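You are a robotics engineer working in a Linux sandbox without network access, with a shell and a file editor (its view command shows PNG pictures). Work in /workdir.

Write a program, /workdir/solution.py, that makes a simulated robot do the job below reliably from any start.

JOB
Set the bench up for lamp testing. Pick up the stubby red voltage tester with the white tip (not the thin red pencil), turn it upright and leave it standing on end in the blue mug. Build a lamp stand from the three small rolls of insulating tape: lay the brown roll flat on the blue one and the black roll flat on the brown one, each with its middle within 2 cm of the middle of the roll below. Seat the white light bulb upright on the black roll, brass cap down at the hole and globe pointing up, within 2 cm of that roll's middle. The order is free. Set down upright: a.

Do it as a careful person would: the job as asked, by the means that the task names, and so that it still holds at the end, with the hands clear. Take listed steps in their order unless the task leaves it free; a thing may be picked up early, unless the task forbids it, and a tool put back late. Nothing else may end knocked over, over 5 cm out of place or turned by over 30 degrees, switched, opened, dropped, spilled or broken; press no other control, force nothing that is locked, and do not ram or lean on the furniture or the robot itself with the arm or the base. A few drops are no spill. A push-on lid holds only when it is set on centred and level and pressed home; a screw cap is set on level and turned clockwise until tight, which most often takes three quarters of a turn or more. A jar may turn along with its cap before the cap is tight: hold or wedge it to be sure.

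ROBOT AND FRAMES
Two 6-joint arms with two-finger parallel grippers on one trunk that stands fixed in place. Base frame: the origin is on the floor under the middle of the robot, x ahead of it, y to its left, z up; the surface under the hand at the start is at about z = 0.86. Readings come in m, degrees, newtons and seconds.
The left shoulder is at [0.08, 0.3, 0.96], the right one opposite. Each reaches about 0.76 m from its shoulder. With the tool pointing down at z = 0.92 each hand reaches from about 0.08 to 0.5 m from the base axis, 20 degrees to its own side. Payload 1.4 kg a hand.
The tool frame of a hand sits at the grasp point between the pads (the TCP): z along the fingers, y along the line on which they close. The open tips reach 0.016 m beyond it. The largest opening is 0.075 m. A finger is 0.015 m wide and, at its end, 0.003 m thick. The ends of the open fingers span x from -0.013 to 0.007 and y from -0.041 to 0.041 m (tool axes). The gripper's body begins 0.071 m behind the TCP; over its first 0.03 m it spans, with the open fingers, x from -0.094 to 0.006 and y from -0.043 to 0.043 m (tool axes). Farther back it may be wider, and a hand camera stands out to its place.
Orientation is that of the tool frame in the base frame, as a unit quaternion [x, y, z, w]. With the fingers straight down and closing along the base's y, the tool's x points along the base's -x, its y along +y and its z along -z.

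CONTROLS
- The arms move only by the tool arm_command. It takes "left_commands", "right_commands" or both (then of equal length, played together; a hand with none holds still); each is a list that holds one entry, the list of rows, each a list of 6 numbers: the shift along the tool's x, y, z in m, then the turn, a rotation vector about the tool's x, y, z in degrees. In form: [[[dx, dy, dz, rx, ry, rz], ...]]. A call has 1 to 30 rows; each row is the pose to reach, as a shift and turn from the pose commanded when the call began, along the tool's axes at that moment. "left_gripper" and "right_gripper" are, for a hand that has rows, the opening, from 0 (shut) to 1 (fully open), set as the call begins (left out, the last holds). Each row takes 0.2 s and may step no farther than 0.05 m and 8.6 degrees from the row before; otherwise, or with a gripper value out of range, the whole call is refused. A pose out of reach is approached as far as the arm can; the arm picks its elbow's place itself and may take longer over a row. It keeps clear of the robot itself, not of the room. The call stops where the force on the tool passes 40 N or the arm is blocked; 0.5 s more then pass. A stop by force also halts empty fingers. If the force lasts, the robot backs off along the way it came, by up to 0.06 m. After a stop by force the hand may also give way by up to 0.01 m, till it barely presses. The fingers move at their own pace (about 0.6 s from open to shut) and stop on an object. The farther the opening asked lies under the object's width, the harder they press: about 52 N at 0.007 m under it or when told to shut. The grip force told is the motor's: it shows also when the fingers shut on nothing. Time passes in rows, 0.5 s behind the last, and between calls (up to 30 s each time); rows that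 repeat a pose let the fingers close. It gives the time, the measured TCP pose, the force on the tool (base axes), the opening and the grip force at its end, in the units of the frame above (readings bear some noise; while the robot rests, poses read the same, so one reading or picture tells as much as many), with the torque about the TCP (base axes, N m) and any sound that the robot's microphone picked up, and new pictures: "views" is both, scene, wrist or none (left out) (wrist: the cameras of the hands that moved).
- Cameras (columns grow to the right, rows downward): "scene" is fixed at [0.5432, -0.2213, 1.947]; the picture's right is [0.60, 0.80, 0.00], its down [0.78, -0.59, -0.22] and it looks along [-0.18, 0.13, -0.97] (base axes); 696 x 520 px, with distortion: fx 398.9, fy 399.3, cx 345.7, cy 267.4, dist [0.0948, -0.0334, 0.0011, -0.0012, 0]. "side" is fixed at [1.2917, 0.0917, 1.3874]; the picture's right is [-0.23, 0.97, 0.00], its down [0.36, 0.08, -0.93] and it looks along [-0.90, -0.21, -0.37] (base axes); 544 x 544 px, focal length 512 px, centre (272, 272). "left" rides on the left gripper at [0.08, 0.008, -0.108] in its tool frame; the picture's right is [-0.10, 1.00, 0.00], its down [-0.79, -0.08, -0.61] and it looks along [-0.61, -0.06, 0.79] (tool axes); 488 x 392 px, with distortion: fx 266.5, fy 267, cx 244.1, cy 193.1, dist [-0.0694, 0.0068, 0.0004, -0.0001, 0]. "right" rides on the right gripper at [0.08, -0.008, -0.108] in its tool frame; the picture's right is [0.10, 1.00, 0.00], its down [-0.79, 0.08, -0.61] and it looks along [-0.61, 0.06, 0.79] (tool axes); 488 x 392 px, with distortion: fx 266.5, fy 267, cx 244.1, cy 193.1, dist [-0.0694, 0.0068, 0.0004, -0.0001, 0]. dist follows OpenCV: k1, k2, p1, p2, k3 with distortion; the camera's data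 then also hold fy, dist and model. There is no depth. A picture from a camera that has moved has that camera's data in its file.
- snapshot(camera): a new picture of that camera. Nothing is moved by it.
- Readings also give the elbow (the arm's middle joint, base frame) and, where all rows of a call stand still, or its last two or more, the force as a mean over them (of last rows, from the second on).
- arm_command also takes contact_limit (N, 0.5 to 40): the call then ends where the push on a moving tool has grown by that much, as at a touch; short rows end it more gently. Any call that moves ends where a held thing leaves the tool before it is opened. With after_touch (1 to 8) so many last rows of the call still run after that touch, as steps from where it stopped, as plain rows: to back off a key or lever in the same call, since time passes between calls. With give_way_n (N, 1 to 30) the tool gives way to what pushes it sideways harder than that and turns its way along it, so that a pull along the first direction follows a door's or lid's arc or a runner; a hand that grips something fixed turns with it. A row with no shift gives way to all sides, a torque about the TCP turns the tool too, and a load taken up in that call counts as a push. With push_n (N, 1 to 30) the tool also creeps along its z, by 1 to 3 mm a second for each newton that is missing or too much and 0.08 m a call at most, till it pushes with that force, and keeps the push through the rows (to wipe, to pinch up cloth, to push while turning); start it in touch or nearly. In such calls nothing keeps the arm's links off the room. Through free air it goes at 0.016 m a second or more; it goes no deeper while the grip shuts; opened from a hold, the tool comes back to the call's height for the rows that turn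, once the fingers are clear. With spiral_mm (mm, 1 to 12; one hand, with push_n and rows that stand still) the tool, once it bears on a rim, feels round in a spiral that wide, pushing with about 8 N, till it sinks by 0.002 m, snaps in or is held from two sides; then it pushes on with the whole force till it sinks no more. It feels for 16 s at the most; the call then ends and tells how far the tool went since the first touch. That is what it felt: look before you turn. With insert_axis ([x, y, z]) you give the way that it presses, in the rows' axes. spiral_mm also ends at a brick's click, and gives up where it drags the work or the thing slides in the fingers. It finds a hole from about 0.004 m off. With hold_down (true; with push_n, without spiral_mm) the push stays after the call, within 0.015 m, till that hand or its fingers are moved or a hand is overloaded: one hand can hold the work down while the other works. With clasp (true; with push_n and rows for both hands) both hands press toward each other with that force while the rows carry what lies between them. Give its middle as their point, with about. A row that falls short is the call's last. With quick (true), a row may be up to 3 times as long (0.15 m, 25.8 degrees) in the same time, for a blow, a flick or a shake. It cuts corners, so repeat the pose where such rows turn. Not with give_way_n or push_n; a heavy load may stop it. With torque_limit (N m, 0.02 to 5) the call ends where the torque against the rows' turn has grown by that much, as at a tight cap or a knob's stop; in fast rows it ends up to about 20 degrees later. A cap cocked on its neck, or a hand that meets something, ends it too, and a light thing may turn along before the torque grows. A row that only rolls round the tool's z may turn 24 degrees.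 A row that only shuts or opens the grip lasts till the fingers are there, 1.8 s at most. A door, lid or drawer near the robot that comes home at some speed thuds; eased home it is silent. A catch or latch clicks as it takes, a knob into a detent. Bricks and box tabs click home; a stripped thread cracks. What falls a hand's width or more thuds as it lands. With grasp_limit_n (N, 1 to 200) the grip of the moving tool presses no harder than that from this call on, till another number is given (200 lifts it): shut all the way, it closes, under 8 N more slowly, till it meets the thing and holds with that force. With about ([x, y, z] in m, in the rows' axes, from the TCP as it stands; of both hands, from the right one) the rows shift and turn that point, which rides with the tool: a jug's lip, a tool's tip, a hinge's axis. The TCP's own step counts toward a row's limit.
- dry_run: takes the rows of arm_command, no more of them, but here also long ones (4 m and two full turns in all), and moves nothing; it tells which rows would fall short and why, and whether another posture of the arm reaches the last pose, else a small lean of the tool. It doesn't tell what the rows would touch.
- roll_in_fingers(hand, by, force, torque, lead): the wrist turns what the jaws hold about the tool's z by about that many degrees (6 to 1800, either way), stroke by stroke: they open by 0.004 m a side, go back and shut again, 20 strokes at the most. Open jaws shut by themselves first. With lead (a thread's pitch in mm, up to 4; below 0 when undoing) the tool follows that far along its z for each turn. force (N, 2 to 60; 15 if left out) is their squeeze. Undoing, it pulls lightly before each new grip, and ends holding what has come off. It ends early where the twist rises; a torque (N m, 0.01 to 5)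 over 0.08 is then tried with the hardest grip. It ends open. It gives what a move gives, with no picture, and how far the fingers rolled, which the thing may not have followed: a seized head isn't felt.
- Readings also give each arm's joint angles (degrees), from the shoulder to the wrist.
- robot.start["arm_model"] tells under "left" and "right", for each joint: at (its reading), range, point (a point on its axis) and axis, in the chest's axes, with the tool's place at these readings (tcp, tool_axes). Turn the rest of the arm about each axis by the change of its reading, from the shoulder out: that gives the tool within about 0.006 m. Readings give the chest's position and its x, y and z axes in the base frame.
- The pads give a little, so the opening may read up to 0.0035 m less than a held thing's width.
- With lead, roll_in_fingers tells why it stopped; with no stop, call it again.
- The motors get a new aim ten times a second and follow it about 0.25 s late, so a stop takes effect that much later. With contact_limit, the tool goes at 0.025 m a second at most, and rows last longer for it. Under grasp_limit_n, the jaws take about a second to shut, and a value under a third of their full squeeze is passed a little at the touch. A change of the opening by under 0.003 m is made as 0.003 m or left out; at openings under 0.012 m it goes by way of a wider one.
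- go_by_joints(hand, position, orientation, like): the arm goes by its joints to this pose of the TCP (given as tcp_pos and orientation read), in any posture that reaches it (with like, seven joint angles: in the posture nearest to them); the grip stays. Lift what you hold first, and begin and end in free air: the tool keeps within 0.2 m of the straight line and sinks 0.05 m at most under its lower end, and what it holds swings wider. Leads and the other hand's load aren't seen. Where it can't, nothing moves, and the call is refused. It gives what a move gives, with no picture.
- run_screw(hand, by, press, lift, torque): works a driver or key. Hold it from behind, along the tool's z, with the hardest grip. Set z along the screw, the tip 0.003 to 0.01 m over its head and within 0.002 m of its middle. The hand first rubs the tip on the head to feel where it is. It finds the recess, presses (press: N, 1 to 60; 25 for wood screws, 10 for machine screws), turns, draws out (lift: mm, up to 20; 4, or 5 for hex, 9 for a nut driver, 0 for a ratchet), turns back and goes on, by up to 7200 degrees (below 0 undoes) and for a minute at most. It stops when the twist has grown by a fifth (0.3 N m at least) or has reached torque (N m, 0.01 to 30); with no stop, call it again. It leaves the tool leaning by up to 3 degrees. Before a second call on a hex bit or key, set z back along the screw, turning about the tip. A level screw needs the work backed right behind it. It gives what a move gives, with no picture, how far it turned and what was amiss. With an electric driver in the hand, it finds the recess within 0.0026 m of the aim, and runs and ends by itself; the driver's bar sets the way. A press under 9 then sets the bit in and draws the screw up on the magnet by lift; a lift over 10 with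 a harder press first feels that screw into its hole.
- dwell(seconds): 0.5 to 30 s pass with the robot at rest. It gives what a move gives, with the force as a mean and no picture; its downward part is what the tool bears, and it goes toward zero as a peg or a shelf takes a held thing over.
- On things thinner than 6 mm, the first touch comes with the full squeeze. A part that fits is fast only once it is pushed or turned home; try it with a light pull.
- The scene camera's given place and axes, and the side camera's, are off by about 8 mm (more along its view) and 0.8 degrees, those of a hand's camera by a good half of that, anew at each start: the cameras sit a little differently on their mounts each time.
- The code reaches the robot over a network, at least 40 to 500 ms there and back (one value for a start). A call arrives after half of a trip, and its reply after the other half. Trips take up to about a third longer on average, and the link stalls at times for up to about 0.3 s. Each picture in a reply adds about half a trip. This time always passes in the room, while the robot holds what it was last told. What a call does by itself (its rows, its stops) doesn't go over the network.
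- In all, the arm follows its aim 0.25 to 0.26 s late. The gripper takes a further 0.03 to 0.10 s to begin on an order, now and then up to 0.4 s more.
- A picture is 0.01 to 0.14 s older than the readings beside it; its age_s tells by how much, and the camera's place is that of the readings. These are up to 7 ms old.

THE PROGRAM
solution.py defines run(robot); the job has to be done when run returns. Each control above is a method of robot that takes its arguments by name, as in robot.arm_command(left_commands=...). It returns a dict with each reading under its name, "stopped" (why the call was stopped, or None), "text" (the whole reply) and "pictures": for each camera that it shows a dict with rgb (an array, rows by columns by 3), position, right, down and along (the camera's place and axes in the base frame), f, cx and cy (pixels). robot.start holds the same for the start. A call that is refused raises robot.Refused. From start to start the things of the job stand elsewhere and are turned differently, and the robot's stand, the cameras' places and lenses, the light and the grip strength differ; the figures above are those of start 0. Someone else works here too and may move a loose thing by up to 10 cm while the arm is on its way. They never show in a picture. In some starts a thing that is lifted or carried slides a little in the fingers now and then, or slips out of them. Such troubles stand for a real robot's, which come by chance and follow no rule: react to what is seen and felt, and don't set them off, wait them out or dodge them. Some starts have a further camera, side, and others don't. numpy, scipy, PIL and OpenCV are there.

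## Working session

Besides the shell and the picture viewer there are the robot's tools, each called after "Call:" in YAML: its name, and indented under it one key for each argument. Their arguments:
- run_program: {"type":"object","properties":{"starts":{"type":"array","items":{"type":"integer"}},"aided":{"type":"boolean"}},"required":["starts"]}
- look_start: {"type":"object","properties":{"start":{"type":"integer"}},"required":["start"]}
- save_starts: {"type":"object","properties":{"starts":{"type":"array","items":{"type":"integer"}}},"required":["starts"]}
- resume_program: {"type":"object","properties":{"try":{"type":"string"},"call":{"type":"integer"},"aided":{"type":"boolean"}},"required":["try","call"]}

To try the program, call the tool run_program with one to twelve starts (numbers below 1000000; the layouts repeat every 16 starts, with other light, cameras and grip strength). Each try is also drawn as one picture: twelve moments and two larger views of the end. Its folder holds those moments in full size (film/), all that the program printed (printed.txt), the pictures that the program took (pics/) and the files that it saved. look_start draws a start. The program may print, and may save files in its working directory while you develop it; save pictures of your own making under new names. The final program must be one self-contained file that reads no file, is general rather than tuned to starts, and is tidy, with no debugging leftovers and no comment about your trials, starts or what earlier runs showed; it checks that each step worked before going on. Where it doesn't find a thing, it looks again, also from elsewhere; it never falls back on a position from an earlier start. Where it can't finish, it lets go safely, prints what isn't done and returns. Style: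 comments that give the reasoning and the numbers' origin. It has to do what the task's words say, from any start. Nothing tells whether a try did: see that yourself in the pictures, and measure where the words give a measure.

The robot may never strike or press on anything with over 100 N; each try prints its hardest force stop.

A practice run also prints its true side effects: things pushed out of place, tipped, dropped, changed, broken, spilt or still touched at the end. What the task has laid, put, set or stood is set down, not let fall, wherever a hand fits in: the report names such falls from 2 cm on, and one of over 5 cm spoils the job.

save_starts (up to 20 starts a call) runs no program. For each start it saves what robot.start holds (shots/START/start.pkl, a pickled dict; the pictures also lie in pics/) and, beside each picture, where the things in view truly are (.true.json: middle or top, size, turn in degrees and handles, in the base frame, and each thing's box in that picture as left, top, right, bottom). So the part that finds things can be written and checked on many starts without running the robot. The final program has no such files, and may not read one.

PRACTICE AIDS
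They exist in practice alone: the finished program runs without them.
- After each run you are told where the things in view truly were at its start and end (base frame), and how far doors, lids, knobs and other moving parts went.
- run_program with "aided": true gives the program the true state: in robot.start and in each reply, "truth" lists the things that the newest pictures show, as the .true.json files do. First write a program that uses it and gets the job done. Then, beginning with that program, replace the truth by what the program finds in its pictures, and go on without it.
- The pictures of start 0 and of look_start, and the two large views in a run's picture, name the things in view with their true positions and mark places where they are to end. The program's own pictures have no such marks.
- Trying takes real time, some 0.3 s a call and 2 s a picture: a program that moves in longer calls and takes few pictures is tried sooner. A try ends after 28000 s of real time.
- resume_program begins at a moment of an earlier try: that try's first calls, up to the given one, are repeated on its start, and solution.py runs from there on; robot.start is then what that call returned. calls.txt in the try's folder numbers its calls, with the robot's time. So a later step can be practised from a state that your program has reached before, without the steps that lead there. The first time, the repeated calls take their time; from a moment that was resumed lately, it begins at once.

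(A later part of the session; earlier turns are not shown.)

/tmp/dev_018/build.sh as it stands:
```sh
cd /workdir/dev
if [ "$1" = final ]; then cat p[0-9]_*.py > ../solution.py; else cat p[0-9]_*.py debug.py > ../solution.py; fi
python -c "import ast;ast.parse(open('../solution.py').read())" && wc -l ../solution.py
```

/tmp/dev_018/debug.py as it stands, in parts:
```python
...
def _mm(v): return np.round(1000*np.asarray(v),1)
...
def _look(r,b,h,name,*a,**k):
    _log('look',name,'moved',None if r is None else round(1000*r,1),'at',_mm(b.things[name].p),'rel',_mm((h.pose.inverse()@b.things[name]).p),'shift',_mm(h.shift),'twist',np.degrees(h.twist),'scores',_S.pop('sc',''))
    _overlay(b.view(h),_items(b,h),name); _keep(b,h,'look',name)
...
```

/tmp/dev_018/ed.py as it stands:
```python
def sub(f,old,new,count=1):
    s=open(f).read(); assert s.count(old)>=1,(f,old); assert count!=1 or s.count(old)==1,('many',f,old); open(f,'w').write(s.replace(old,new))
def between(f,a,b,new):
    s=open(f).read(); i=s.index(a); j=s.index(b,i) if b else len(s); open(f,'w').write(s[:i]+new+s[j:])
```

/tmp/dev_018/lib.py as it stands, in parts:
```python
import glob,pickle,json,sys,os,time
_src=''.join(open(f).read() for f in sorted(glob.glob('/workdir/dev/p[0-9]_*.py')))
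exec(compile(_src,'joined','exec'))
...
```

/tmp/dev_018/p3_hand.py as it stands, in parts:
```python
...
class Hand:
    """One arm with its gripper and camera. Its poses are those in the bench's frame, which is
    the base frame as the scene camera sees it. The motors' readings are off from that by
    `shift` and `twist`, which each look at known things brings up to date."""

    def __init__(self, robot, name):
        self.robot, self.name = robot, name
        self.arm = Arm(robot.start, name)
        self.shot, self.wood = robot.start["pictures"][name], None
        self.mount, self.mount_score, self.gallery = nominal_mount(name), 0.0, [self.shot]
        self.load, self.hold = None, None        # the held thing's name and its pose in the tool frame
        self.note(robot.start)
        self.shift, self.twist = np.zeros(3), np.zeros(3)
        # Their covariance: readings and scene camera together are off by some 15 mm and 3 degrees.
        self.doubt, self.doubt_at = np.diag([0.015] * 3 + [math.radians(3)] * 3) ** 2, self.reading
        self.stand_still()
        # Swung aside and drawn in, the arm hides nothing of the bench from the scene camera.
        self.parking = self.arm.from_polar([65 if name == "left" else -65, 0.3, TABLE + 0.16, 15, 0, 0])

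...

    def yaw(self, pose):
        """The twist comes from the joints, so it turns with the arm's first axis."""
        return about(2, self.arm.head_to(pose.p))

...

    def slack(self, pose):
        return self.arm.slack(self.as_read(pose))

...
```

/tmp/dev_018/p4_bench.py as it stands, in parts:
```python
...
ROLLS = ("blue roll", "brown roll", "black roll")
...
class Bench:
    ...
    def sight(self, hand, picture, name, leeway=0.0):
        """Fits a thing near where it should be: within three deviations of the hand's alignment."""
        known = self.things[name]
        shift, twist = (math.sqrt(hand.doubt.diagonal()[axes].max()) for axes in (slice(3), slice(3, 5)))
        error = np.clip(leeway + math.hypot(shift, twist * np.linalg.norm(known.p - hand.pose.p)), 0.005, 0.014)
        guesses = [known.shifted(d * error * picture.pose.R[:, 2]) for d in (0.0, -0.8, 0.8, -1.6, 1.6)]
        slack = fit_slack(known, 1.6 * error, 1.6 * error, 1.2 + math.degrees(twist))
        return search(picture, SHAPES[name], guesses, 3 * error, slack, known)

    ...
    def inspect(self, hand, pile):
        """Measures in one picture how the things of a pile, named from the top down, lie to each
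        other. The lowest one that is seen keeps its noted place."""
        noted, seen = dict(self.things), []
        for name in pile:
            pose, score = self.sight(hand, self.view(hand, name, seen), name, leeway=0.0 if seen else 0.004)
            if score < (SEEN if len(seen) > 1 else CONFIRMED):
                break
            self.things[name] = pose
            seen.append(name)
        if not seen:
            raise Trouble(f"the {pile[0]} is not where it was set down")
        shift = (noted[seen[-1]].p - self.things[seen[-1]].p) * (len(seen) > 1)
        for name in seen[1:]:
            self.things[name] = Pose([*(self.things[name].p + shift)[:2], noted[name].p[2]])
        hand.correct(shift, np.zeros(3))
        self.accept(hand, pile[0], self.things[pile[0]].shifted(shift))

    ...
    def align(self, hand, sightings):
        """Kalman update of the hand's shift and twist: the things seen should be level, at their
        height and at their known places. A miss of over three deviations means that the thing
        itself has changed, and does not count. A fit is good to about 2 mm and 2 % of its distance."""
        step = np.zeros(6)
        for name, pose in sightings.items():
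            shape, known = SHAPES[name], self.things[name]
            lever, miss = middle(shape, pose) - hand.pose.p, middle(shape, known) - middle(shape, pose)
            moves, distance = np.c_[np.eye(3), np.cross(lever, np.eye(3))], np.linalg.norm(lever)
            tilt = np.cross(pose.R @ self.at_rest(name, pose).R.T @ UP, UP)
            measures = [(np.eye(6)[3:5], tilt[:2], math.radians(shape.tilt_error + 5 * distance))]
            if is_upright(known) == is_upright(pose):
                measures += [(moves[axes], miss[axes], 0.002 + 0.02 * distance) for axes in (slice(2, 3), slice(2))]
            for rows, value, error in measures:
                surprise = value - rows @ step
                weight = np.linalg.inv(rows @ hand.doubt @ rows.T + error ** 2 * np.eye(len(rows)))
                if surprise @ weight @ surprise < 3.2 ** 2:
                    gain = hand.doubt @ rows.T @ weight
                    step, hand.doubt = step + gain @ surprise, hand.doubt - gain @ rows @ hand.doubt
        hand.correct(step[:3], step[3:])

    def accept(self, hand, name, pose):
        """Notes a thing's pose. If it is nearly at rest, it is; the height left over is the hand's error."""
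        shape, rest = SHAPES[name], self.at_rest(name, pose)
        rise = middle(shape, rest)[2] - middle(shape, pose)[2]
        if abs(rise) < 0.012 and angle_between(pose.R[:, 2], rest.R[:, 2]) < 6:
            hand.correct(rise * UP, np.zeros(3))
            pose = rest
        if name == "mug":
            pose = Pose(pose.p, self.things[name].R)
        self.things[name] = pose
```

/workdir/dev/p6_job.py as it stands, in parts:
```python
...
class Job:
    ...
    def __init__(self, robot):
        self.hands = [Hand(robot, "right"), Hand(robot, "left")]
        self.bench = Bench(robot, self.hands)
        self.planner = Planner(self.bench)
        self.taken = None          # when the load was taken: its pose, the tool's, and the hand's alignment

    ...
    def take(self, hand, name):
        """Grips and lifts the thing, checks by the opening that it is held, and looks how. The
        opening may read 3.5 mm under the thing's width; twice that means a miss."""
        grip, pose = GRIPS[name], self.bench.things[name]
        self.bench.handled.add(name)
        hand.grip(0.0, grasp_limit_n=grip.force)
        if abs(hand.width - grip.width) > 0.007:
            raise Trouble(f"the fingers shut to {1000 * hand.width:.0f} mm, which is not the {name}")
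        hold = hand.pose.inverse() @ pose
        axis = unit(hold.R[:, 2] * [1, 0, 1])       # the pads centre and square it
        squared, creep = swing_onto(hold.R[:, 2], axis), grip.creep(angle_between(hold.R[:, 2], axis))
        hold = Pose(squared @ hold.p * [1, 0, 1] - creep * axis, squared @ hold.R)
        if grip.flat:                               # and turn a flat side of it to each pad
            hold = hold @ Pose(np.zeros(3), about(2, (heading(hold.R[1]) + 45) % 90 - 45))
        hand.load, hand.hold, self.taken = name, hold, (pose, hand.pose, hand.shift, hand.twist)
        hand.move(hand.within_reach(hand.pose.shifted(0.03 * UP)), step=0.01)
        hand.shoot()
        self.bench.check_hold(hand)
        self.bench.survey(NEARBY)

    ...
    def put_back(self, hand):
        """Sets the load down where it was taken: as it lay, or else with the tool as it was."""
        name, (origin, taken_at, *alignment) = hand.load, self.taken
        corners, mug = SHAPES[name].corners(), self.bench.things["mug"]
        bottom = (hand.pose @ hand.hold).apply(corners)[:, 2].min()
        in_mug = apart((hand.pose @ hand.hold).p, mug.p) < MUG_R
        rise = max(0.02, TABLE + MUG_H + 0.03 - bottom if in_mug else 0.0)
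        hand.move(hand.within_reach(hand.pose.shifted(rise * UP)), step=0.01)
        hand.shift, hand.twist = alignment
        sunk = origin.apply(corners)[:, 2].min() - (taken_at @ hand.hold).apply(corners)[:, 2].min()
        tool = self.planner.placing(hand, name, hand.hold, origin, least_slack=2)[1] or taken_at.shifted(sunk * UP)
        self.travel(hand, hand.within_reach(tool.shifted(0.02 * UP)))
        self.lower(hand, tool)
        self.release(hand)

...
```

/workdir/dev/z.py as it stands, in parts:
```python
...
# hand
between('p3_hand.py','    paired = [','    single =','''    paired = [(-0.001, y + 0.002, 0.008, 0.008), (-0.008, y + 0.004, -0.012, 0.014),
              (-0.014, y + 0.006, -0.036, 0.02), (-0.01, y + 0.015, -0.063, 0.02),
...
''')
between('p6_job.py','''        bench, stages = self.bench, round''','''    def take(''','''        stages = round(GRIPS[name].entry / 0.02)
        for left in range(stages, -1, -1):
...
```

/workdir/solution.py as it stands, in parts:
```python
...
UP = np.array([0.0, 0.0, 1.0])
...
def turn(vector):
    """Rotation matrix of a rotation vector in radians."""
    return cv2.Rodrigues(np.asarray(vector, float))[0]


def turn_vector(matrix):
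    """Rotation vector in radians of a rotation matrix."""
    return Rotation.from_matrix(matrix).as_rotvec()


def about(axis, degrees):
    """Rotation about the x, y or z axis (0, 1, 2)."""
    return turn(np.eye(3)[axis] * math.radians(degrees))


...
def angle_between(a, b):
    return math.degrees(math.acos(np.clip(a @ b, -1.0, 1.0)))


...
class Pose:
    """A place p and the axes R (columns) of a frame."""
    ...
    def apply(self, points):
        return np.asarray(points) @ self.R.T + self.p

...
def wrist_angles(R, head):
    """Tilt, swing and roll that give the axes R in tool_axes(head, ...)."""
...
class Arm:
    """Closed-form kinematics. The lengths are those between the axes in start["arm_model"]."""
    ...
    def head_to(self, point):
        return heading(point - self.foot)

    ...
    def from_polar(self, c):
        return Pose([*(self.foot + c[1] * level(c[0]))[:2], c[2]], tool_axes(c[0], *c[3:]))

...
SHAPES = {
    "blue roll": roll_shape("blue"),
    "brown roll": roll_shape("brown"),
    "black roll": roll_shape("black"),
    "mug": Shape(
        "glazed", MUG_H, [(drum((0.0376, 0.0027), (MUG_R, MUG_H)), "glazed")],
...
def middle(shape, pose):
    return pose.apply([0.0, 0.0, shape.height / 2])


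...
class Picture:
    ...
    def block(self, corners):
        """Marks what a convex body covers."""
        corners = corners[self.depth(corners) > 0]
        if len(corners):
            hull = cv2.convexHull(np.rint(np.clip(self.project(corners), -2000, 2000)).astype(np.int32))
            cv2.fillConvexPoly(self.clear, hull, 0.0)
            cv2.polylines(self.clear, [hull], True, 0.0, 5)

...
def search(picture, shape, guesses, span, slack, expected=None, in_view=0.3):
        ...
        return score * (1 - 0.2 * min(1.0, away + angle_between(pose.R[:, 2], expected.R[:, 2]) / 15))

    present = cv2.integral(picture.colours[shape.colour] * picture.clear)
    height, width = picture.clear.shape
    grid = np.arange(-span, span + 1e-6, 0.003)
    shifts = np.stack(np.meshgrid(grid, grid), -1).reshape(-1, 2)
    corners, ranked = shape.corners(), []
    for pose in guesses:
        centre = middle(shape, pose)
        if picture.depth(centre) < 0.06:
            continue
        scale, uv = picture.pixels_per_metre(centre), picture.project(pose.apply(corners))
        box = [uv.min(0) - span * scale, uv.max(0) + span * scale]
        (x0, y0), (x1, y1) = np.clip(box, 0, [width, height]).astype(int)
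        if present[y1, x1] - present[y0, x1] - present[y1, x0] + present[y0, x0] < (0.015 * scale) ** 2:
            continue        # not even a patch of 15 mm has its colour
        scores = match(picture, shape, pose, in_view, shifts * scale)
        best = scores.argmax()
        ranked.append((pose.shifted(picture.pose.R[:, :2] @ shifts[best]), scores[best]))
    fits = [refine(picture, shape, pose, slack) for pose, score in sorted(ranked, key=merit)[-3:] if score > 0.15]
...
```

```bash
cd /workdir/dev; cp ../runs/019_start1600/solution.py /tmp/final_019.py; cat > /tmp/edit.py <<'E'
import sys; sys.path.insert(0,'/workdir/dev')
from ed import *
f='p3_hand.py'
sub(f,'''    the base frame as the scene camera sees it. The motors' readings are off from that by
    `shift` and `twist`, which each look at known things brings up to date."""''',
'''    the base frame as the scene camera sees it. The motors' readings are off from that by an
    `error`, which each look at known things brings up to date."""''')
sub(f,'''        self.shift, self.twist = np.zeros(3), np.zeros(3)
        # Their covariance:''','''        self.error = np.zeros(6)                 # a shift, and a twist in radians about the wrist
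        # Its covariance:''')
between(f,'    def yaw(self, pose):','    def slack(self, pose):','''    def twist_axes(self, pose):
        """The twist comes mostly from the wrist's joints, so it turns and pitches with the wrist."""
        head = self.arm.head_to(pose.apply(-Arm.WRIST_TO_TCP))
        return about(2, head) @ about(1, -wrist_angles(pose.R, head)[0])

    def with_error(self, pose, error):
        R = turn(self.twist_axes(pose) @ error[3:]) @ pose.R
        return Pose(pose.p + error[:3] + (R - pose.R) @ Arm.WRIST_TO_TCP, R)

    @property
    def pose(self):
        return self.with_error(self.reading, self.error)

    def as_read(self, pose):
        """What the motors read when the hand is at this pose."""
        return self.with_error(pose, -self.error)

    def influence(self, point):
        """How a change of the error shifts and turns what the camera sees at this point: a 6 x 6 matrix."""
        axes, lever = self.twist_axes(self.reading), point - self.pose.apply(-Arm.WRIST_TO_TCP)
        return np.block([[np.eye(3), np.cross(axes.T, lever).T], [np.zeros((3, 3)), axes]])

    def correct(self, shift):
        self.error = self.error + np.r_[shift, np.zeros(3)]

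''')
f='p4_bench.py'
sub(f,'''        known = self.things[name]
        shift, twist = (math.sqrt(hand.doubt.diagonal()[axes].max()) for axes in (slice(3), slice(3, 5)))
        error = np.clip(leeway + math.hypot(shift, twist * np.linalg.norm(known.p - hand.pose.p)), 0.005, 0.014)
''','''        known = self.things[name]
        influence = hand.influence(middle(SHAPES[name], known))
        deviations = np.sqrt((influence @ hand.doubt @ influence.T).diagonal())
        error, twist = np.clip(leeway + deviations[:3].max(), 0.005, 0.014), deviations[3:5].max()
''')
sub(f,'hand.correct(shift, np.zeros(3))','hand.correct(shift)')
sub(f,'''"""Kalman update of the hand's shift and twist: the things seen should be level, at their
        height and at their known places.''','''"""Kalman update of the hand's error: the things that it sees should be level, at their
        height and at their known places.''')
sub(f,'''            lever, miss = middle(shape, pose) - hand.pose.p, middle(shape, known) - middle(shape, pose)
            moves, distance = np.c_[np.eye(3), np.cross(lever, np.eye(3))], np.linalg.norm(lever)
''','''            centre = middle(shape, pose)
            miss, distance = middle(shape, known) - centre, np.linalg.norm(centre - hand.pose.p)
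            moves, turns = np.split(hand.influence(centre), 2)
''')
sub(f,'measures = [(np.eye(6)[3:5], tilt[:2],','measures = [(turns[:2], tilt[:2],')
sub(f,'        hand.correct(step[:3], step[3:])\n','        hand.error = hand.error + step\n')
sub(f,'''"""Notes a thing's pose. If it is nearly at rest, it is; the height left over is the hand's error."""''',
'''"""Notes a thing's pose. If it is nearly at rest, it is; the height left over is the hand's error.
        A roll that does not lie flat is propped on another, and so leans by 16 degrees at least."""''')
sub(f,'''angle_between(pose.R[:, 2], rest.R[:, 2]) < 6:
            hand.correct(rise * UP, np.zeros(3))''','''angle_between(pose.R[:, 2], rest.R[:, 2]) < (12 if name in ROLLS else 6):
            hand.correct(rise * UP)''')
f='p6_job.py'
sub(f,'(pose, hand.pose, hand.shift, hand.twist)','(pose, hand.pose, hand.error)')
sub(f,"its pose, the tool's, and the hand's alignment","its pose, the tool's, and the hand's error")
sub(f,'(origin, taken_at, *alignment)','(origin, taken_at, error)')
sub(f,'hand.shift, hand.twist = alignment','hand.error = error')
sub('debug.py',"_mm(h.shift),'twist',np.degrees(h.twist)","_mm(h.pose.p-h.reading.p),'twist',np.degrees(h.error[3:])")
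E
python /tmp/edit.py && sh build.sh && awk 'length>120' p[0-9]_*.py | wc -l; cat > t_inv.py <<'E'
from lib import *
import types
st=pickle.load(open(sorted(glob.glob('/workdir/shots/*/start.pkl'))[0],'rb'))
h=Hand(types.SimpleNamespace(start=st),'left'); rng=np.random.default_rng(0); w=[];j=[]
for _ in range(200):
    h.error=np.r_[rng.normal(0,0.01,3),np.radians(rng.normal(0,2.5,3))]
    P=h.arm.from_polar([rng.uniform(-40,20),rng.uniform(.35,.6),.9,rng.uniform(0,85),rng.uniform(-20,20),rng.uniform(-110,110)])
    h.reading=h.as_read(P); w.append(1000*np.linalg.norm(h.pose.p-P.p))
    pt=np.array([0.03,0.02,0.1]); a=h.pose.apply(pt); d=rng.normal(0,0.003,6); pred=h.influence(a)@d; R=h.pose.R; h.error=h.error+d
    j.append((1000*np.linalg.norm(h.pose.apply(pt)-a-pred[:3]),np.degrees(np.linalg.norm(turn_vector(h.pose.R@R.T)-pred[3:]))))
print('inverse mm',np.median(w),max(w),'jacobian',np.max(j,0).round(3).tolist())
E
python t_inv.py
```

```text
1882 ../solution.py
0
inverse mm 0.2204769288888192 1.6672113604780965 jacobian [0.143, 0.031]
```

Call:
run_program:
  starts: [1770,1702,202,201,203,204,205,206,207,210]
  aided: true

```text
start 1770: the program ran to its end; ended at 229 s after 137 calls; force stops 0; side effects: none; picture: runs/021_start1770/film.png
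truly, at the start (base frame, m): voltage pen middle [0.435, 0.318, 0.87], turned 117.0 degrees; mug middle [0.683, 0.019, 0.907], turned -84.0 degrees; roll of insulating tape middle [0.442, -0.168, 0.869], turned -115.0 degrees; roll of insulating tape middle [0.567, -0.05, 0.869], turned 159.0 degrees; roll of insulating tape middle [0.427, 0.008, 0.869], turned 87.0 degrees; lamp marked a middle [0.658, -0.26, 0.906], turned 40.0 degrees; voltage pen power switch middle [0.451, 0.287, 0.884], turned to -7.0 degrees (shut -7.0, open 7.0); front leg plate middle [0.78, -0.47, 0.877], turned -90.0 degrees
truly, at the end (base frame, m): voltage pen middle [0.663, 0.043, 0.942], turned 163.0 degrees; mug middle [0.683, 0.019, 0.907], turned -84.0 degrees; roll of insulating tape middle [0.568, -0.049, 0.888], turned -115.0 degrees; roll of insulating tape middle [0.567, -0.05, 0.869], turned 159.0 degrees; roll of insulating tape middle [0.575, -0.047, 0.907], turned 69.0 degrees; lamp marked a middle [0.572, -0.051, 0.963], turned 71.0 degrees
truly, parts that move: voltage pen power switch turns from -7 (shut) to 7 (open) degrees: -7 at the start, -7 to -7 on the way, -7 at the end; right rail screw slides from 0 (shut) to 16 (open) mm: 0 at the start, 0 to 0 on the way, 0 at the end; left rail screw slides from 0 (shut) to 16 (open) mm: 0 at the start, 0 to 0 on the way, 0 at the end; right rail bracket turns from 0 (shut) to 90 (open) degrees: -0 at the start, -0 to -0 on the way, -0 at the end; left rail bracket turns from 0 (shut) to 90 (open) degrees: -0 at the start, -0 to -0 on the way, -0 at the end; left dowel slides from 0 (shut) to 12 (open) mm: 0 at the start, 0 to 0 on the way, 0 at the end; right dowel slides from 0 (shut) to 12 (open) mm: 0 at the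 start, 0 to 0 on the way, 0 at the end; impact driver trigger slides from 0 (shut) to 8 (open) mm: -0 at the start, -0 to -0 on the way, -0 at the end
The bench is set up for lamp testing.

start 1702: the program ran to its end; ended at 352 s after 190 calls; force stops 0; side effects: none; picture: runs/021_start1702/film.png
truly, at the start (base frame, m): voltage pen middle [0.55, 0.275, 0.87], turned -27.0 degrees; mug middle [0.667, 0.079, 0.907], turned -179.0 degrees; roll of insulating tape middle [0.593, -0.137, 0.869], turned 71.0 degrees; roll of insulating tape middle [0.446, -0.1, 0.869], turned -148.0 degrees; roll of insulating tape middle [0.528, 0.008, 0.869], turned 154.0 degrees; lamp marked a middle [0.728, -0.258, 0.906], turned 95.0 degrees; voltage pen power switch middle [0.519, 0.291, 0.884], turned to -7.0 degrees (shut -7.0, open 7.0); front leg plate middle [0.78, -0.52, 0.877], turned -90.0 degrees
truly, at the end (base frame, m): voltage pen middle [0.668, 0.082, 0.941], turned 162.0 degrees; mug middle [0.667, 0.079, 0.907], turned -179.0 degrees; roll of insulating tape middle [0.447, -0.101, 0.888], turned 71.0 degrees; roll of insulating tape middle [0.446, -0.1, 0.869], turned -148.0 degrees; roll of insulating tape middle [0.447, -0.101, 0.907], turned 146.0 degrees; lamp marked a middle [0.449, -0.102, 0.963], turned 122.0 degrees
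truly, parts that move: voltage pen power switch turns from -7 (shut) to 7 (open) degrees: -7 at the start, -7 to -7 on the way, -7 at the end; right rail screw slides from 0 (shut) to 16 (open) mm: 0 at the start, 0 to 0 on the way, 0 at the end; left rail screw slides from 0 (shut) to 16 (open) mm: 0 at the start, 0 to 0 on the way, 0 at the end; right rail bracket turns from 0 (shut) to 90 (open) degrees: -0 at the start, -0 to -0 on the way, -0 at the end; left rail bracket turns from 0 (shut) to 90 (open) degrees: -0 at the start, -0 to -0 on the way, -0 at the end; left dowel slides from 0 (shut) to 12 (open) mm: 0 at the start, 0 to 0 on the way, 0 at the end; right dowel slides from 0 (shut) to 12 (open) mm: 0 at the start, 0 to 0 on the way, 0 at the end
While trying to seat the bulb on the black roll: the bulb slipped out of the fingers.
The bench is set up for lamp testing.

start 202: the program ran to its end; ended at 270 s after 133 calls; force stops 0; side effects: none; picture: runs/021_start202/film.png
truly, at the start (base frame, m): voltage pen middle [0.435, 0.318, 0.87], turned 117.0 degrees; mug middle [0.683, 0.019, 0.907], turned -84.0 degrees; roll of insulating tape middle [0.442, -0.168, 0.869], turned -115.0 degrees; roll of insulating tape middle [0.567, -0.05, 0.869], turned 159.0 degrees; roll of insulating tape middle [0.427, 0.008, 0.869], turned 87.0 degrees; lamp marked a middle [0.658, -0.26, 0.906], turned 40.0 degrees; voltage pen power switch middle [0.451, 0.287, 0.884], turned to -7.0 degrees (shut -7.0, open 7.0); front leg plate middle [0.78, -0.47, 0.877], turned -90.0 degrees
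truly, at the end (base frame, m): voltage pen middle [0.663, 0.042, 0.942], turned 151.0 degrees; mug middle [0.683, 0.019, 0.907], turned -84.0 degrees; roll of insulating tape middle [0.567, -0.048, 0.888], turned -114.0 degrees; roll of insulating tape middle [0.567, -0.05, 0.869], turned 159.0 degrees; roll of insulating tape middle [0.569, -0.048, 0.907], turned 68.0 degrees; lamp marked a middle [0.57, -0.047, 0.963], turned 71.0 degrees
truly, parts that move: voltage pen power switch turns from -7 (shut) to 7 (open) degrees: -7 at the start, -7 to -7 on the way, -7 at the end; right rail screw slides from 0 (shut) to 16 (open) mm: 0 at the start, 0 to 0 on the way, 0 at the end; left rail screw slides from 0 (shut) to 16 (open) mm: 0 at the start, 0 to 0 on the way, 0 at the end; right rail bracket turns from 0 (shut) to 90 (open) degrees: -0 at the start, -0 to -0 on the way, -0 at the end; left rail bracket turns from 0 (shut) to 90 (open) degrees: -0 at the start, -0 to -0 on the way, -0 at the end; left dowel slides from 0 (shut) to 12 (open) mm: 0 at the start, 0 to 0 on the way, 0 at the end; right dowel slides from 0 (shut) to 12 (open) mm: 0 at the start, 0 to 0 on the way, 0 at the end; hot glue gun trigger slides from 0 (shut) to 8 (open) mm: -0 at the start, -0 to -0 on the way, -0 at the end
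The bench is set up for lamp testing.

start 201: the program ran to its end; ended at 315 s after 138 calls; force stops 0; side effects: none; picture: runs/021_start201/film.png
truly, at the start (base frame, m): voltage pen middle [0.503, 0.137, 0.87], turned -177.0 degrees; mug middle [0.65, 0.029, 0.907], turned 85.0 degrees; roll of insulating tape middle [0.409, -0.245, 0.869], turned -8.0 degrees; roll of insulating tape middle [0.475, -0.138, 0.869], turned -172.0 degrees; roll of insulating tape middle [0.426, 0.001, 0.869], turned 10.0 degrees; lamp marked a middle [0.53, -0.311, 0.906], turned 106.0 degrees; voltage pen power switch middle [0.538, 0.139, 0.884], turned to -7.0 degrees (shut -7.0, open 7.0); right rail screw middle [0.741, 0.27, 0.903], slid to 0.0 (shut 0.0, open 0.016); carcass rail middle [0.75, 0.35, 0.878], turned -93.0 degrees; right rail bracket middle [0.754, 0.27, 0.903], turned to -0.0 degrees (shut 0.0, open 90.0); left dowel middle [0.744, 0.14, 0.906], slid to 0.0 (shut 0.0, open 0.012); left rail bracket middle [0.762, 0.429, 0.903], turned to -0.0 degrees (shut 0.0, open 90.0); dowelled rail middle [0.75, 0.07, 0.878], turned -85.0 degrees
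truly, at the end (base frame, m): voltage pen middle [0.659, 0.008, 0.942], turned 122.0 degrees; mug middle [0.65, 0.029, 0.907], turned 85.0 degrees; roll of insulating tape middle [0.477, -0.138, 0.888], turned 2.0 degrees; roll of insulating tape middle [0.475, -0.138, 0.869], turned -172.0 degrees; roll of insulating tape middle [0.475, -0.139, 0.907], turned -11.0 degrees; lamp marked a middle [0.473, -0.139, 0.963], turned 127.0 degrees
truly, parts that move: voltage pen power switch turns from -7 (shut) to 7 (open) degrees: -7 at the start, -7 to -7 on the way, -7 at the end; right rail screw slides from 0 (shut) to 16 (open) mm: 0 at the start, 0 to 0 on the way, 0 at the end; right rail bracket turns from 0 (shut) to 90 (open) degrees: -0 at the start, -0 to -0 on the way, -0 at the end; left dowel slides from 0 (shut) to 12 (open) mm: 0 at the start, 0 to 0 on the way, 0 at the end; left rail bracket turns from 0 (shut) to 90 (open) degrees: -0 at the start, -0 to -0 on the way, -0 at the end; right dowel slides from 0 (shut) to 12 (open) mm: 0 at the start, 0 to 0 on the way, 0 at the end; left rail screw slides from 0 (shut) to 16 (open) mm: 0 at the start, 0 to 0 on the way, 0 at the end; hot glue gun trigger slides from 0 (shut) to 8 (open) mm: -0 at the start, -0 to -0 on the way, -0 at the end
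While trying to stand the voltage tester in the mug: the tester has moved.
The bench is set up for lamp testing.

start 203: the program ran to its end; ended at 310 s after 157 calls; force stops 0; side effects: none; picture: runs/021_start203/film.png
truly, at the start (base frame, m): voltage pen middle [0.547, 0.276, 0.87], turned -170.0 degrees; mug middle [0.589, 0.144, 0.907], turned 50.0 degrees; roll of insulating tape middle [0.484, -0.331, 0.869], turned 63.0 degrees; roll of insulating tape middle [0.546, -0.087, 0.869], turned 18.0 degrees; roll of insulating tape middle [0.42, -0.016, 0.869], turned -157.0 degrees; lamp marked a middle [0.699, -0.272, 0.906], turned 180.0 degrees; voltage pen power switch middle [0.582, 0.282, 0.884], turned to -7.0 degrees (shut -7.0, open 7.0); front leg plate middle [0.73, -0.52, 0.877], turned -90.0 degrees; drawer front middle [0.75, 0.66, 0.869], turned -86.0 degrees; right dowel middle [0.756, -0.05, 0.906], slid to 0.0 (shut 0.0, open 0.012); carcass rail middle [0.75, 0.3, 0.878], turned -93.0 degrees
truly, at the end (base frame, m): voltage pen middle [0.578, 0.129, 0.942], turned 83.0 degrees; mug middle [0.589, 0.144, 0.907], turned 50.0 degrees; roll of insulating tape middle [0.548, -0.09, 0.888], turned 90.0 degrees; roll of insulating tape middle [0.546, -0.087, 0.869], turned 18.0 degrees; roll of insulating tape middle [0.549, -0.088, 0.907], turned -176.0 degrees; lamp marked a middle [0.548, -0.088, 0.963], turned -161.0 degrees
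truly, parts that move: voltage pen power switch turns from -7 (shut) to 7 (open) degrees: -7 at the start, -7 to -7 on the way, -7 at the end; right dowel slides from 0 (shut) to 12 (open) mm: 0 at the start, 0 to 0 on the way, 0 at the end; right rail screw slides from 0 (shut) to 16 (open) mm: 0 at the start, 0 to 0 on the way, 0 at the end; right rail bracket turns from 0 (shut) to 90 (open) degrees: -0 at the start, -0 to -0 on the way, -0 at the end; left dowel slides from 0 (shut) to 12 (open) mm: 0 at the start, 0 to 0 on the way, 0 at the end; left rail screw slides from 0 (shut) to 16 (open) mm: 0 at the start, 0 to 0 on the way, 0 at the end; left rail bracket turns from 0 (shut) to 90 (open) degrees: -0 at the start, -0 to -0 on the way, -0 at the end; cordless drill trigger slides from 0 (shut) to 8 (open) mm: -0 at the start, -0 to -0 on the way, -0 at the end
While trying to lay the black roll on the brown one: the black roll has moved.
The bench is set up for lamp testing.

start 204: the program ran to its end; ended at 421 s after 245 calls; force stops 0; side effects: none; picture: runs/021_start204/film.png
truly, at the start (base frame, m): voltage pen middle [0.475, 0.277, 0.87], turned -30.0 degrees; mug middle [0.487, 0.092, 0.907], turned -112.0 degrees; roll of insulating tape middle [0.543, -0.241, 0.869], turned 12.0 degrees; roll of insulating tape middle [0.637, -0.137, 0.869], turned -116.0 degrees; roll of insulating tape middle [0.487, -0.076, 0.869], turned -172.0 degrees; lamp marked a middle [0.747, -0.325, 0.906], turned 35.0 degrees; voltage pen power switch middle [0.445, 0.295, 0.884], turned to -7.0 degrees (shut -7.0, open 7.0); right rail screw middle [0.791, 0.22, 0.903], slid to 0.0 (shut 0.0, open 0.016); carcass rail middle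 [0.8, 0.3, 0.878], turned -93.0 degrees; left rail screw middle [0.799, 0.38, 0.903], slid to 0.0 (shut 0.0, open 0.016); right rail bracket middle [0.804, 0.22, 0.903], turned to -0.0 degrees (shut 0.0, open 90.0); left rail bracket middle [0.812, 0.379, 0.903], turned to -0.0 degrees (shut 0.0, open 90.0); front leg plate middle [0.78, -0.52, 0.877], turned -90.0 degrees; left dowel middle [0.794, 0.09, 0.906], slid to 0.0 (shut 0.0, open 0.012)
truly, at the end (base frame, m): voltage pen middle [0.477, 0.106, 0.942], turned 162.0 degrees; mug middle [0.487, 0.092, 0.907], turned -112.0 degrees; roll of insulating tape middle [0.637, -0.138, 0.888], turned 24.0 degrees; roll of insulating tape middle [0.637, -0.137, 0.869], turned -116.0 degrees; roll of insulating tape middle [0.641, -0.136, 0.907], turned 178.0 degrees; lamp marked a middle [0.641, -0.136, 0.963], turned 49.0 degrees
truly, parts that move: voltage pen power switch turns from -7 (shut) to 7 (open) degrees: -7 at the start, -7 to -7 on the way, -7 at the end; right rail screw slides from 0 (shut) to 16 (open) mm: 0 at the start, 0 to 0 on the way, 0 at the end; left rail screw slides from 0 (shut) to 16 (open) mm: 0 at the start, 0 to 0 on the way, 0 at the end; right rail bracket turns from 0 (shut) to 90 (open) degrees: -0 at the start, -0 to -0 on the way, -0 at the end; left rail bracket turns from 0 (shut) to 90 (open) degrees: -0 at the start, -0 to -0 on the way, -0 at the end; left dowel slides from 0 (shut) to 12 (open) mm: 0 at the start, 0 to 0 on the way, 0 at the end; right dowel slides from 0 (shut) to 12 (open) mm: 0 at the start, 0 to 0 on the way, 0 at the end
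While trying to stand the voltage tester in the mug: the tester slipped out of the fingers.
While trying to stand the voltage tester in the mug: the mug is not found, or keeps moving.
While trying to stand the voltage tester in the mug: the mug is not found, or keeps moving.
The bench is set up for lamp testing.

start 205: the program ran to its end; ended at 424 s after 193 calls; force stops 0; side effects: none; picture: runs/021_start205/film.png
truly, at the start (base frame, m): voltage pen middle [0.464, 0.101, 0.87], turned -67.0 degrees; mug middle [0.599, -0.025, 0.907], turned -52.0 degrees; roll of insulating tape middle [0.463, -0.407, 0.869], turned 103.0 degrees; roll of insulating tape middle [0.569, -0.198, 0.869], turned 63.0 degrees; roll of insulating tape middle [0.396, -0.087, 0.869], turned 175.0 degrees; lamp marked a middle [0.675, -0.249, 0.906], turned -9.0 degrees; voltage pen power switch middle [0.45, 0.133, 0.884], turned to -7.0 degrees (shut -7.0, open 7.0); left rail screw middle [0.749, 0.33, 0.903], slid to 0.0 (shut 0.0, open 0.016); carcass rail middle [0.75, 0.25, 0.878], turned -93.0 degrees; left rail bracket middle [0.762, 0.329, 0.903], turned to -0.0 degrees (shut 0.0, open 90.0); right rail screw middle [0.741, 0.17, 0.903], slid to 0.0 (shut 0.0, open 0.016); right rail bracket middle [0.754, 0.17, 0.903], turned to -0.0 degrees (shut 0.0, open 90.0); right dowel middle [0.756, -0.1, 0.906], slid to 0.0 (shut 0.0, open 0.012); front leg plate middle [0.73, -0.57, 0.877], turned -90.0 degrees; left dowel middle [0.744, 0.04, 0.906], slid to 0.0 (shut 0.0, open 0.012); dowelled rail middle [0.75, -0.03, 0.878], turned -85.0 degrees
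truly, at the end (base frame, m): voltage pen middle [0.571, -0.006, 0.941], turned 154.0 degrees; mug middle [0.599, -0.025, 0.907], turned -52.0 degrees; roll of insulating tape middle [0.569, -0.197, 0.888], turned 134.0 degrees; roll of insulating tape middle [0.569, -0.198, 0.869], turned 63.0 degrees; roll of insulating tape middle [0.57, -0.197, 0.907], turned 155.0 degrees; lamp marked a middle [0.574, -0.197, 0.963], turned -9.0 degrees
truly, parts that move: voltage pen power switch turns from -7 (shut) to 7 (open) degrees: -7 at the start, -7 to -7 on the way, -7 at the end; left rail screw slides from 0 (shut) to 16 (open) mm: 0 at the start, 0 to 0 on the way, 0 at the end; left rail bracket turns from 0 (shut) to 90 (open) degrees: -0 at the start, -0 to -0 on the way, -0 at the end; right rail screw slides from 0 (shut) to 16 (open) mm: 0 at the start, 0 to 0 on the way, 0 at the end; right rail bracket turns from 0 (shut) to 90 (open) degrees: -0 at the start, -0 to -0 on the way, -0 at the end; right dowel slides from 0 (shut) to 12 (open) mm: 0 at the start, 0 to 0 on the way, 0 at the end; left dowel slides from 0 (shut) to 12 (open) mm: 0 at the start, 0 to 0 on the way, 0 at the end
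While trying to stand the voltage tester in the mug: the tester has moved.
While trying to lay the brown roll on the blue one: the brown roll slipped out of the fingers.
The bench is set up for lamp testing.

start 206: the program ran to its end; ended at 242 s after 138 calls; force stops 0; side effects: none; picture: runs/021_start206/film.png
truly, at the start (base frame, m): voltage pen middle [0.588, 0.224, 0.87], turned 90.0 degrees; mug middle [0.617, 0.086, 0.907], turned 168.0 degrees; roll of insulating tape middle [0.583, -0.228, 0.869], turned 62.0 degrees; roll of insulating tape middle [0.478, -0.158, 0.869], turned -81.0 degrees; roll of insulating tape middle [0.441, -0.058, 0.869], turned -79.0 degrees; lamp marked a middle [0.707, -0.154, 0.906], turned 170.0 degrees; voltage pen power switch middle [0.588, 0.189, 0.884], turned to -7.0 degrees (shut -7.0, open 7.0); right rail screw middle [0.791, 0.22, 0.903], slid to 0.0 (shut 0.0, open 0.016); carcass rail middle [0.8, 0.3, 0.878], turned -93.0 degrees; left rail screw middle [0.799, 0.38, 0.903], slid to 0.0 (shut 0.0, open 0.016); right rail bracket middle [0.804, 0.22, 0.903], turned to -0.0 degrees (shut 0.0, open 90.0); left rail bracket middle [0.812, 0.379, 0.903], turned to -0.0 degrees (shut 0.0, open 90.0); front leg plate middle [0.78, -0.52, 0.877], turned -90.0 degrees; left dowel middle [0.794, 0.09, 0.906], slid to 0.0 (shut 0.0, open 0.012)
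truly, at the end (base frame, m): voltage pen middle [0.62, 0.088, 0.94], turned 162.0 degrees; mug middle [0.617, 0.086, 0.907], turned 168.0 degrees; roll of insulating tape middle [0.476, -0.16, 0.888], turned 83.0 degrees; roll of insulating tape middle [0.478, -0.158, 0.869], turned -81.0 degrees; roll of insulating tape middle [0.477, -0.16, 0.907], turned -93.0 degrees; lamp marked a middle [0.478, -0.157, 0.963], turned 173.0 degrees
truly, parts that move: voltage pen power switch turns from -7 (shut) to 7 (open) degrees: -7 at the start, -7 to -7 on the way, -7 at the end; right rail screw slides from 0 (shut) to 16 (open) mm: 0 at the start, 0 to 0 on the way, 0 at the end; left rail screw slides from 0 (shut) to 16 (open) mm: 0 at the start, 0 to 0 on the way, 0 at the end; right rail bracket turns from 0 (shut) to 90 (open) degrees: -0 at the start, -0 to -0 on the way, -0 at the end; left rail bracket turns from 0 (shut) to 90 (open) degrees: -0 at the start, -0 to -0 on the way, -0 at the end; left dowel slides from 0 (shut) to 12 (open) mm: 0 at the start, 0 to 0 on the way, 0 at the end; right dowel slides from 0 (shut) to 12 (open) mm: 0 at the start, 0 to 0 on the way, 0 at the end
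While trying to lay the brown roll on the blue one: the brown roll has moved.
The bench is set up for lamp testing.

start 207: the program ran to its end; ended at 371 s after 203 calls; force stops 0; side effects: none; picture: runs/021_start207/film.png
truly, at the start (base frame, m): voltage pen middle [0.464, 0.185, 0.87], turned -20.0 degrees; mug middle [0.497, 0.068, 0.907], turned -169.0 degrees; roll of insulating tape middle [0.392, -0.196, 0.869], turned 74.0 degrees; roll of insulating tape middle [0.655, -0.153, 0.869], turned 76.0 degrees; roll of insulating tape middle [0.448, -0.031, 0.869], turned 5.0 degrees; lamp marked a middle [0.566, -0.21, 0.906], turned -93.0 degrees; voltage pen power switch middle [0.431, 0.197, 0.884], turned to -7.0 degrees (shut -7.0, open 7.0); carcass rail middle [0.75, 0.3, 0.878], turned -93.0 degrees; right rail screw middle [0.741, 0.22, 0.903], slid to 0.0 (shut 0.0, open 0.016); left rail screw middle [0.749, 0.38, 0.903], slid to 0.0 (shut 0.0, open 0.016); right rail bracket middle [0.754, 0.22, 0.903], turned to -0.0 degrees (shut 0.0, open 90.0); left rail bracket middle [0.762, 0.379, 0.903], turned to -0.0 degrees (shut 0.0, open 90.0); front leg plate middle [0.73, -0.52, 0.877], turned -90.0 degrees; left dowel middle [0.744, 0.09, 0.906], slid to 0.0 (shut 0.0, open 0.012); right dowel middle [0.756, -0.05, 0.906], slid to 0.0 (shut 0.0, open 0.012)
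truly, at the end (base frame, m): voltage pen middle [0.528, 0.06, 0.942], turned -176.0 degrees; mug middle [0.497, 0.068, 0.907], turned -169.0 degrees; roll of insulating tape middle [0.659, -0.151, 0.888], turned 63.0 degrees; roll of insulating tape middle [0.655, -0.153, 0.869], turned 76.0 degrees; roll of insulating tape middle [0.664, -0.152, 0.907], turned -25.0 degrees; lamp marked a middle [0.662, -0.149, 0.963], turned -91.0 degrees
truly, parts that move: voltage pen power switch turns from -7 (shut) to 7 (open) degrees: -7 at the start, -7 to -7 on the way, -7 at the end; right rail screw slides from 0 (shut) to 16 (open) mm: 0 at the start, 0 to 0 on the way, 0 at the end; left rail screw slides from 0 (shut) to 16 (open) mm: 0 at the start, 0 to 0 on the way, 0 at the end; right rail bracket turns from 0 (shut) to 90 (open) degrees: -0 at the start, -0 to -0 on the way, -0 at the end; left rail bracket turns from 0 (shut) to 90 (open) degrees: -0 at the start, -0 to -0 on the way, -0 at the end; left dowel slides from 0 (shut) to 12 (open) mm: 0 at the start, 0 to 0 on the way, 0 at the end; right dowel slides from 0 (shut) to 12 (open) mm: 0 at the start, 0 to 0 on the way, 0 at the end; hot glue gun trigger slides from 0 (shut) to 8 (open) mm: -0 at the start, -0 to -0 on the way, -0 at the end
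While trying to lay the brown roll on the blue one: the brown roll has moved.
The bench is set up for lamp testing.

start 210: the program ran to its end; ended at 283 s after 145 calls; force stops 0; side effects: none; picture: runs/021_start210/film.png
truly, at the start (base frame, m): voltage pen middle [0.654, 0.32, 0.87], turned 105.0 degrees; mug middle [0.566, 0.107, 0.907], turned 153.0 degrees; roll of insulating tape middle [0.594, -0.223, 0.869], turned -50.0 degrees; roll of insulating tape middle [0.62, -0.027, 0.869], turned -26.0 degrees; roll of insulating tape middle [0.481, -0.144, 0.869], turned -8.0 degrees; lamp marked a middle [0.772, -0.28, 0.906], turned -3.0 degrees; voltage pen power switch middle [0.663, 0.286, 0.884], turned to -7.0 degrees (shut -7.0, open 7.0); right rail screw middle [0.841, 0.27, 0.903], slid to 0.0 (shut 0.0, open 0.016)
truly, at the end (base frame, m): voltage pen middle [0.582, 0.102, 0.942], turned 133.0 degrees; mug middle [0.566, 0.107, 0.907], turned 154.0 degrees; roll of insulating tape middle [0.625, -0.023, 0.888], turned -27.0 degrees; roll of insulating tape middle [0.62, -0.027, 0.869], turned -26.0 degrees; roll of insulating tape middle [0.627, -0.021, 0.907], turned 12.0 degrees; lamp marked a middle [0.625, -0.019, 0.963], turned 28.0 degrees
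truly, parts that move: voltage pen power switch turns from -7 (shut) to 7 (open) degrees: -7 at the start, -7 to -7 on the way, -7 at the end; right rail screw slides from 0 (shut) to 16 (open) mm: 0 at the start, 0 to 0 on the way, 0 at the end; left rail screw slides from 0 (shut) to 16 (open) mm: 0 at the start, 0 to 0 on the way, 0 at the end; left rail bracket turns from 0 (shut) to 90 (open) degrees: -0 at the start, -0 to -0 on the way, -0 at the end; right rail bracket turns from 0 (shut) to 90 (open) degrees: -0 at the start, -0 to -0 on the way, -0 at the end; left dowel slides from 0 (shut) to 12 (open) mm: 0 at the start, 0 to 0 on the way, 0 at the end; right dowel slides from 0 (shut) to 12 (open) mm: 0 at the start, 0 to 0 on the way, 0 at the end
While trying to lay the brown roll on the blue one: the brown roll has moved.
The bench is set up for lamp testing.
```

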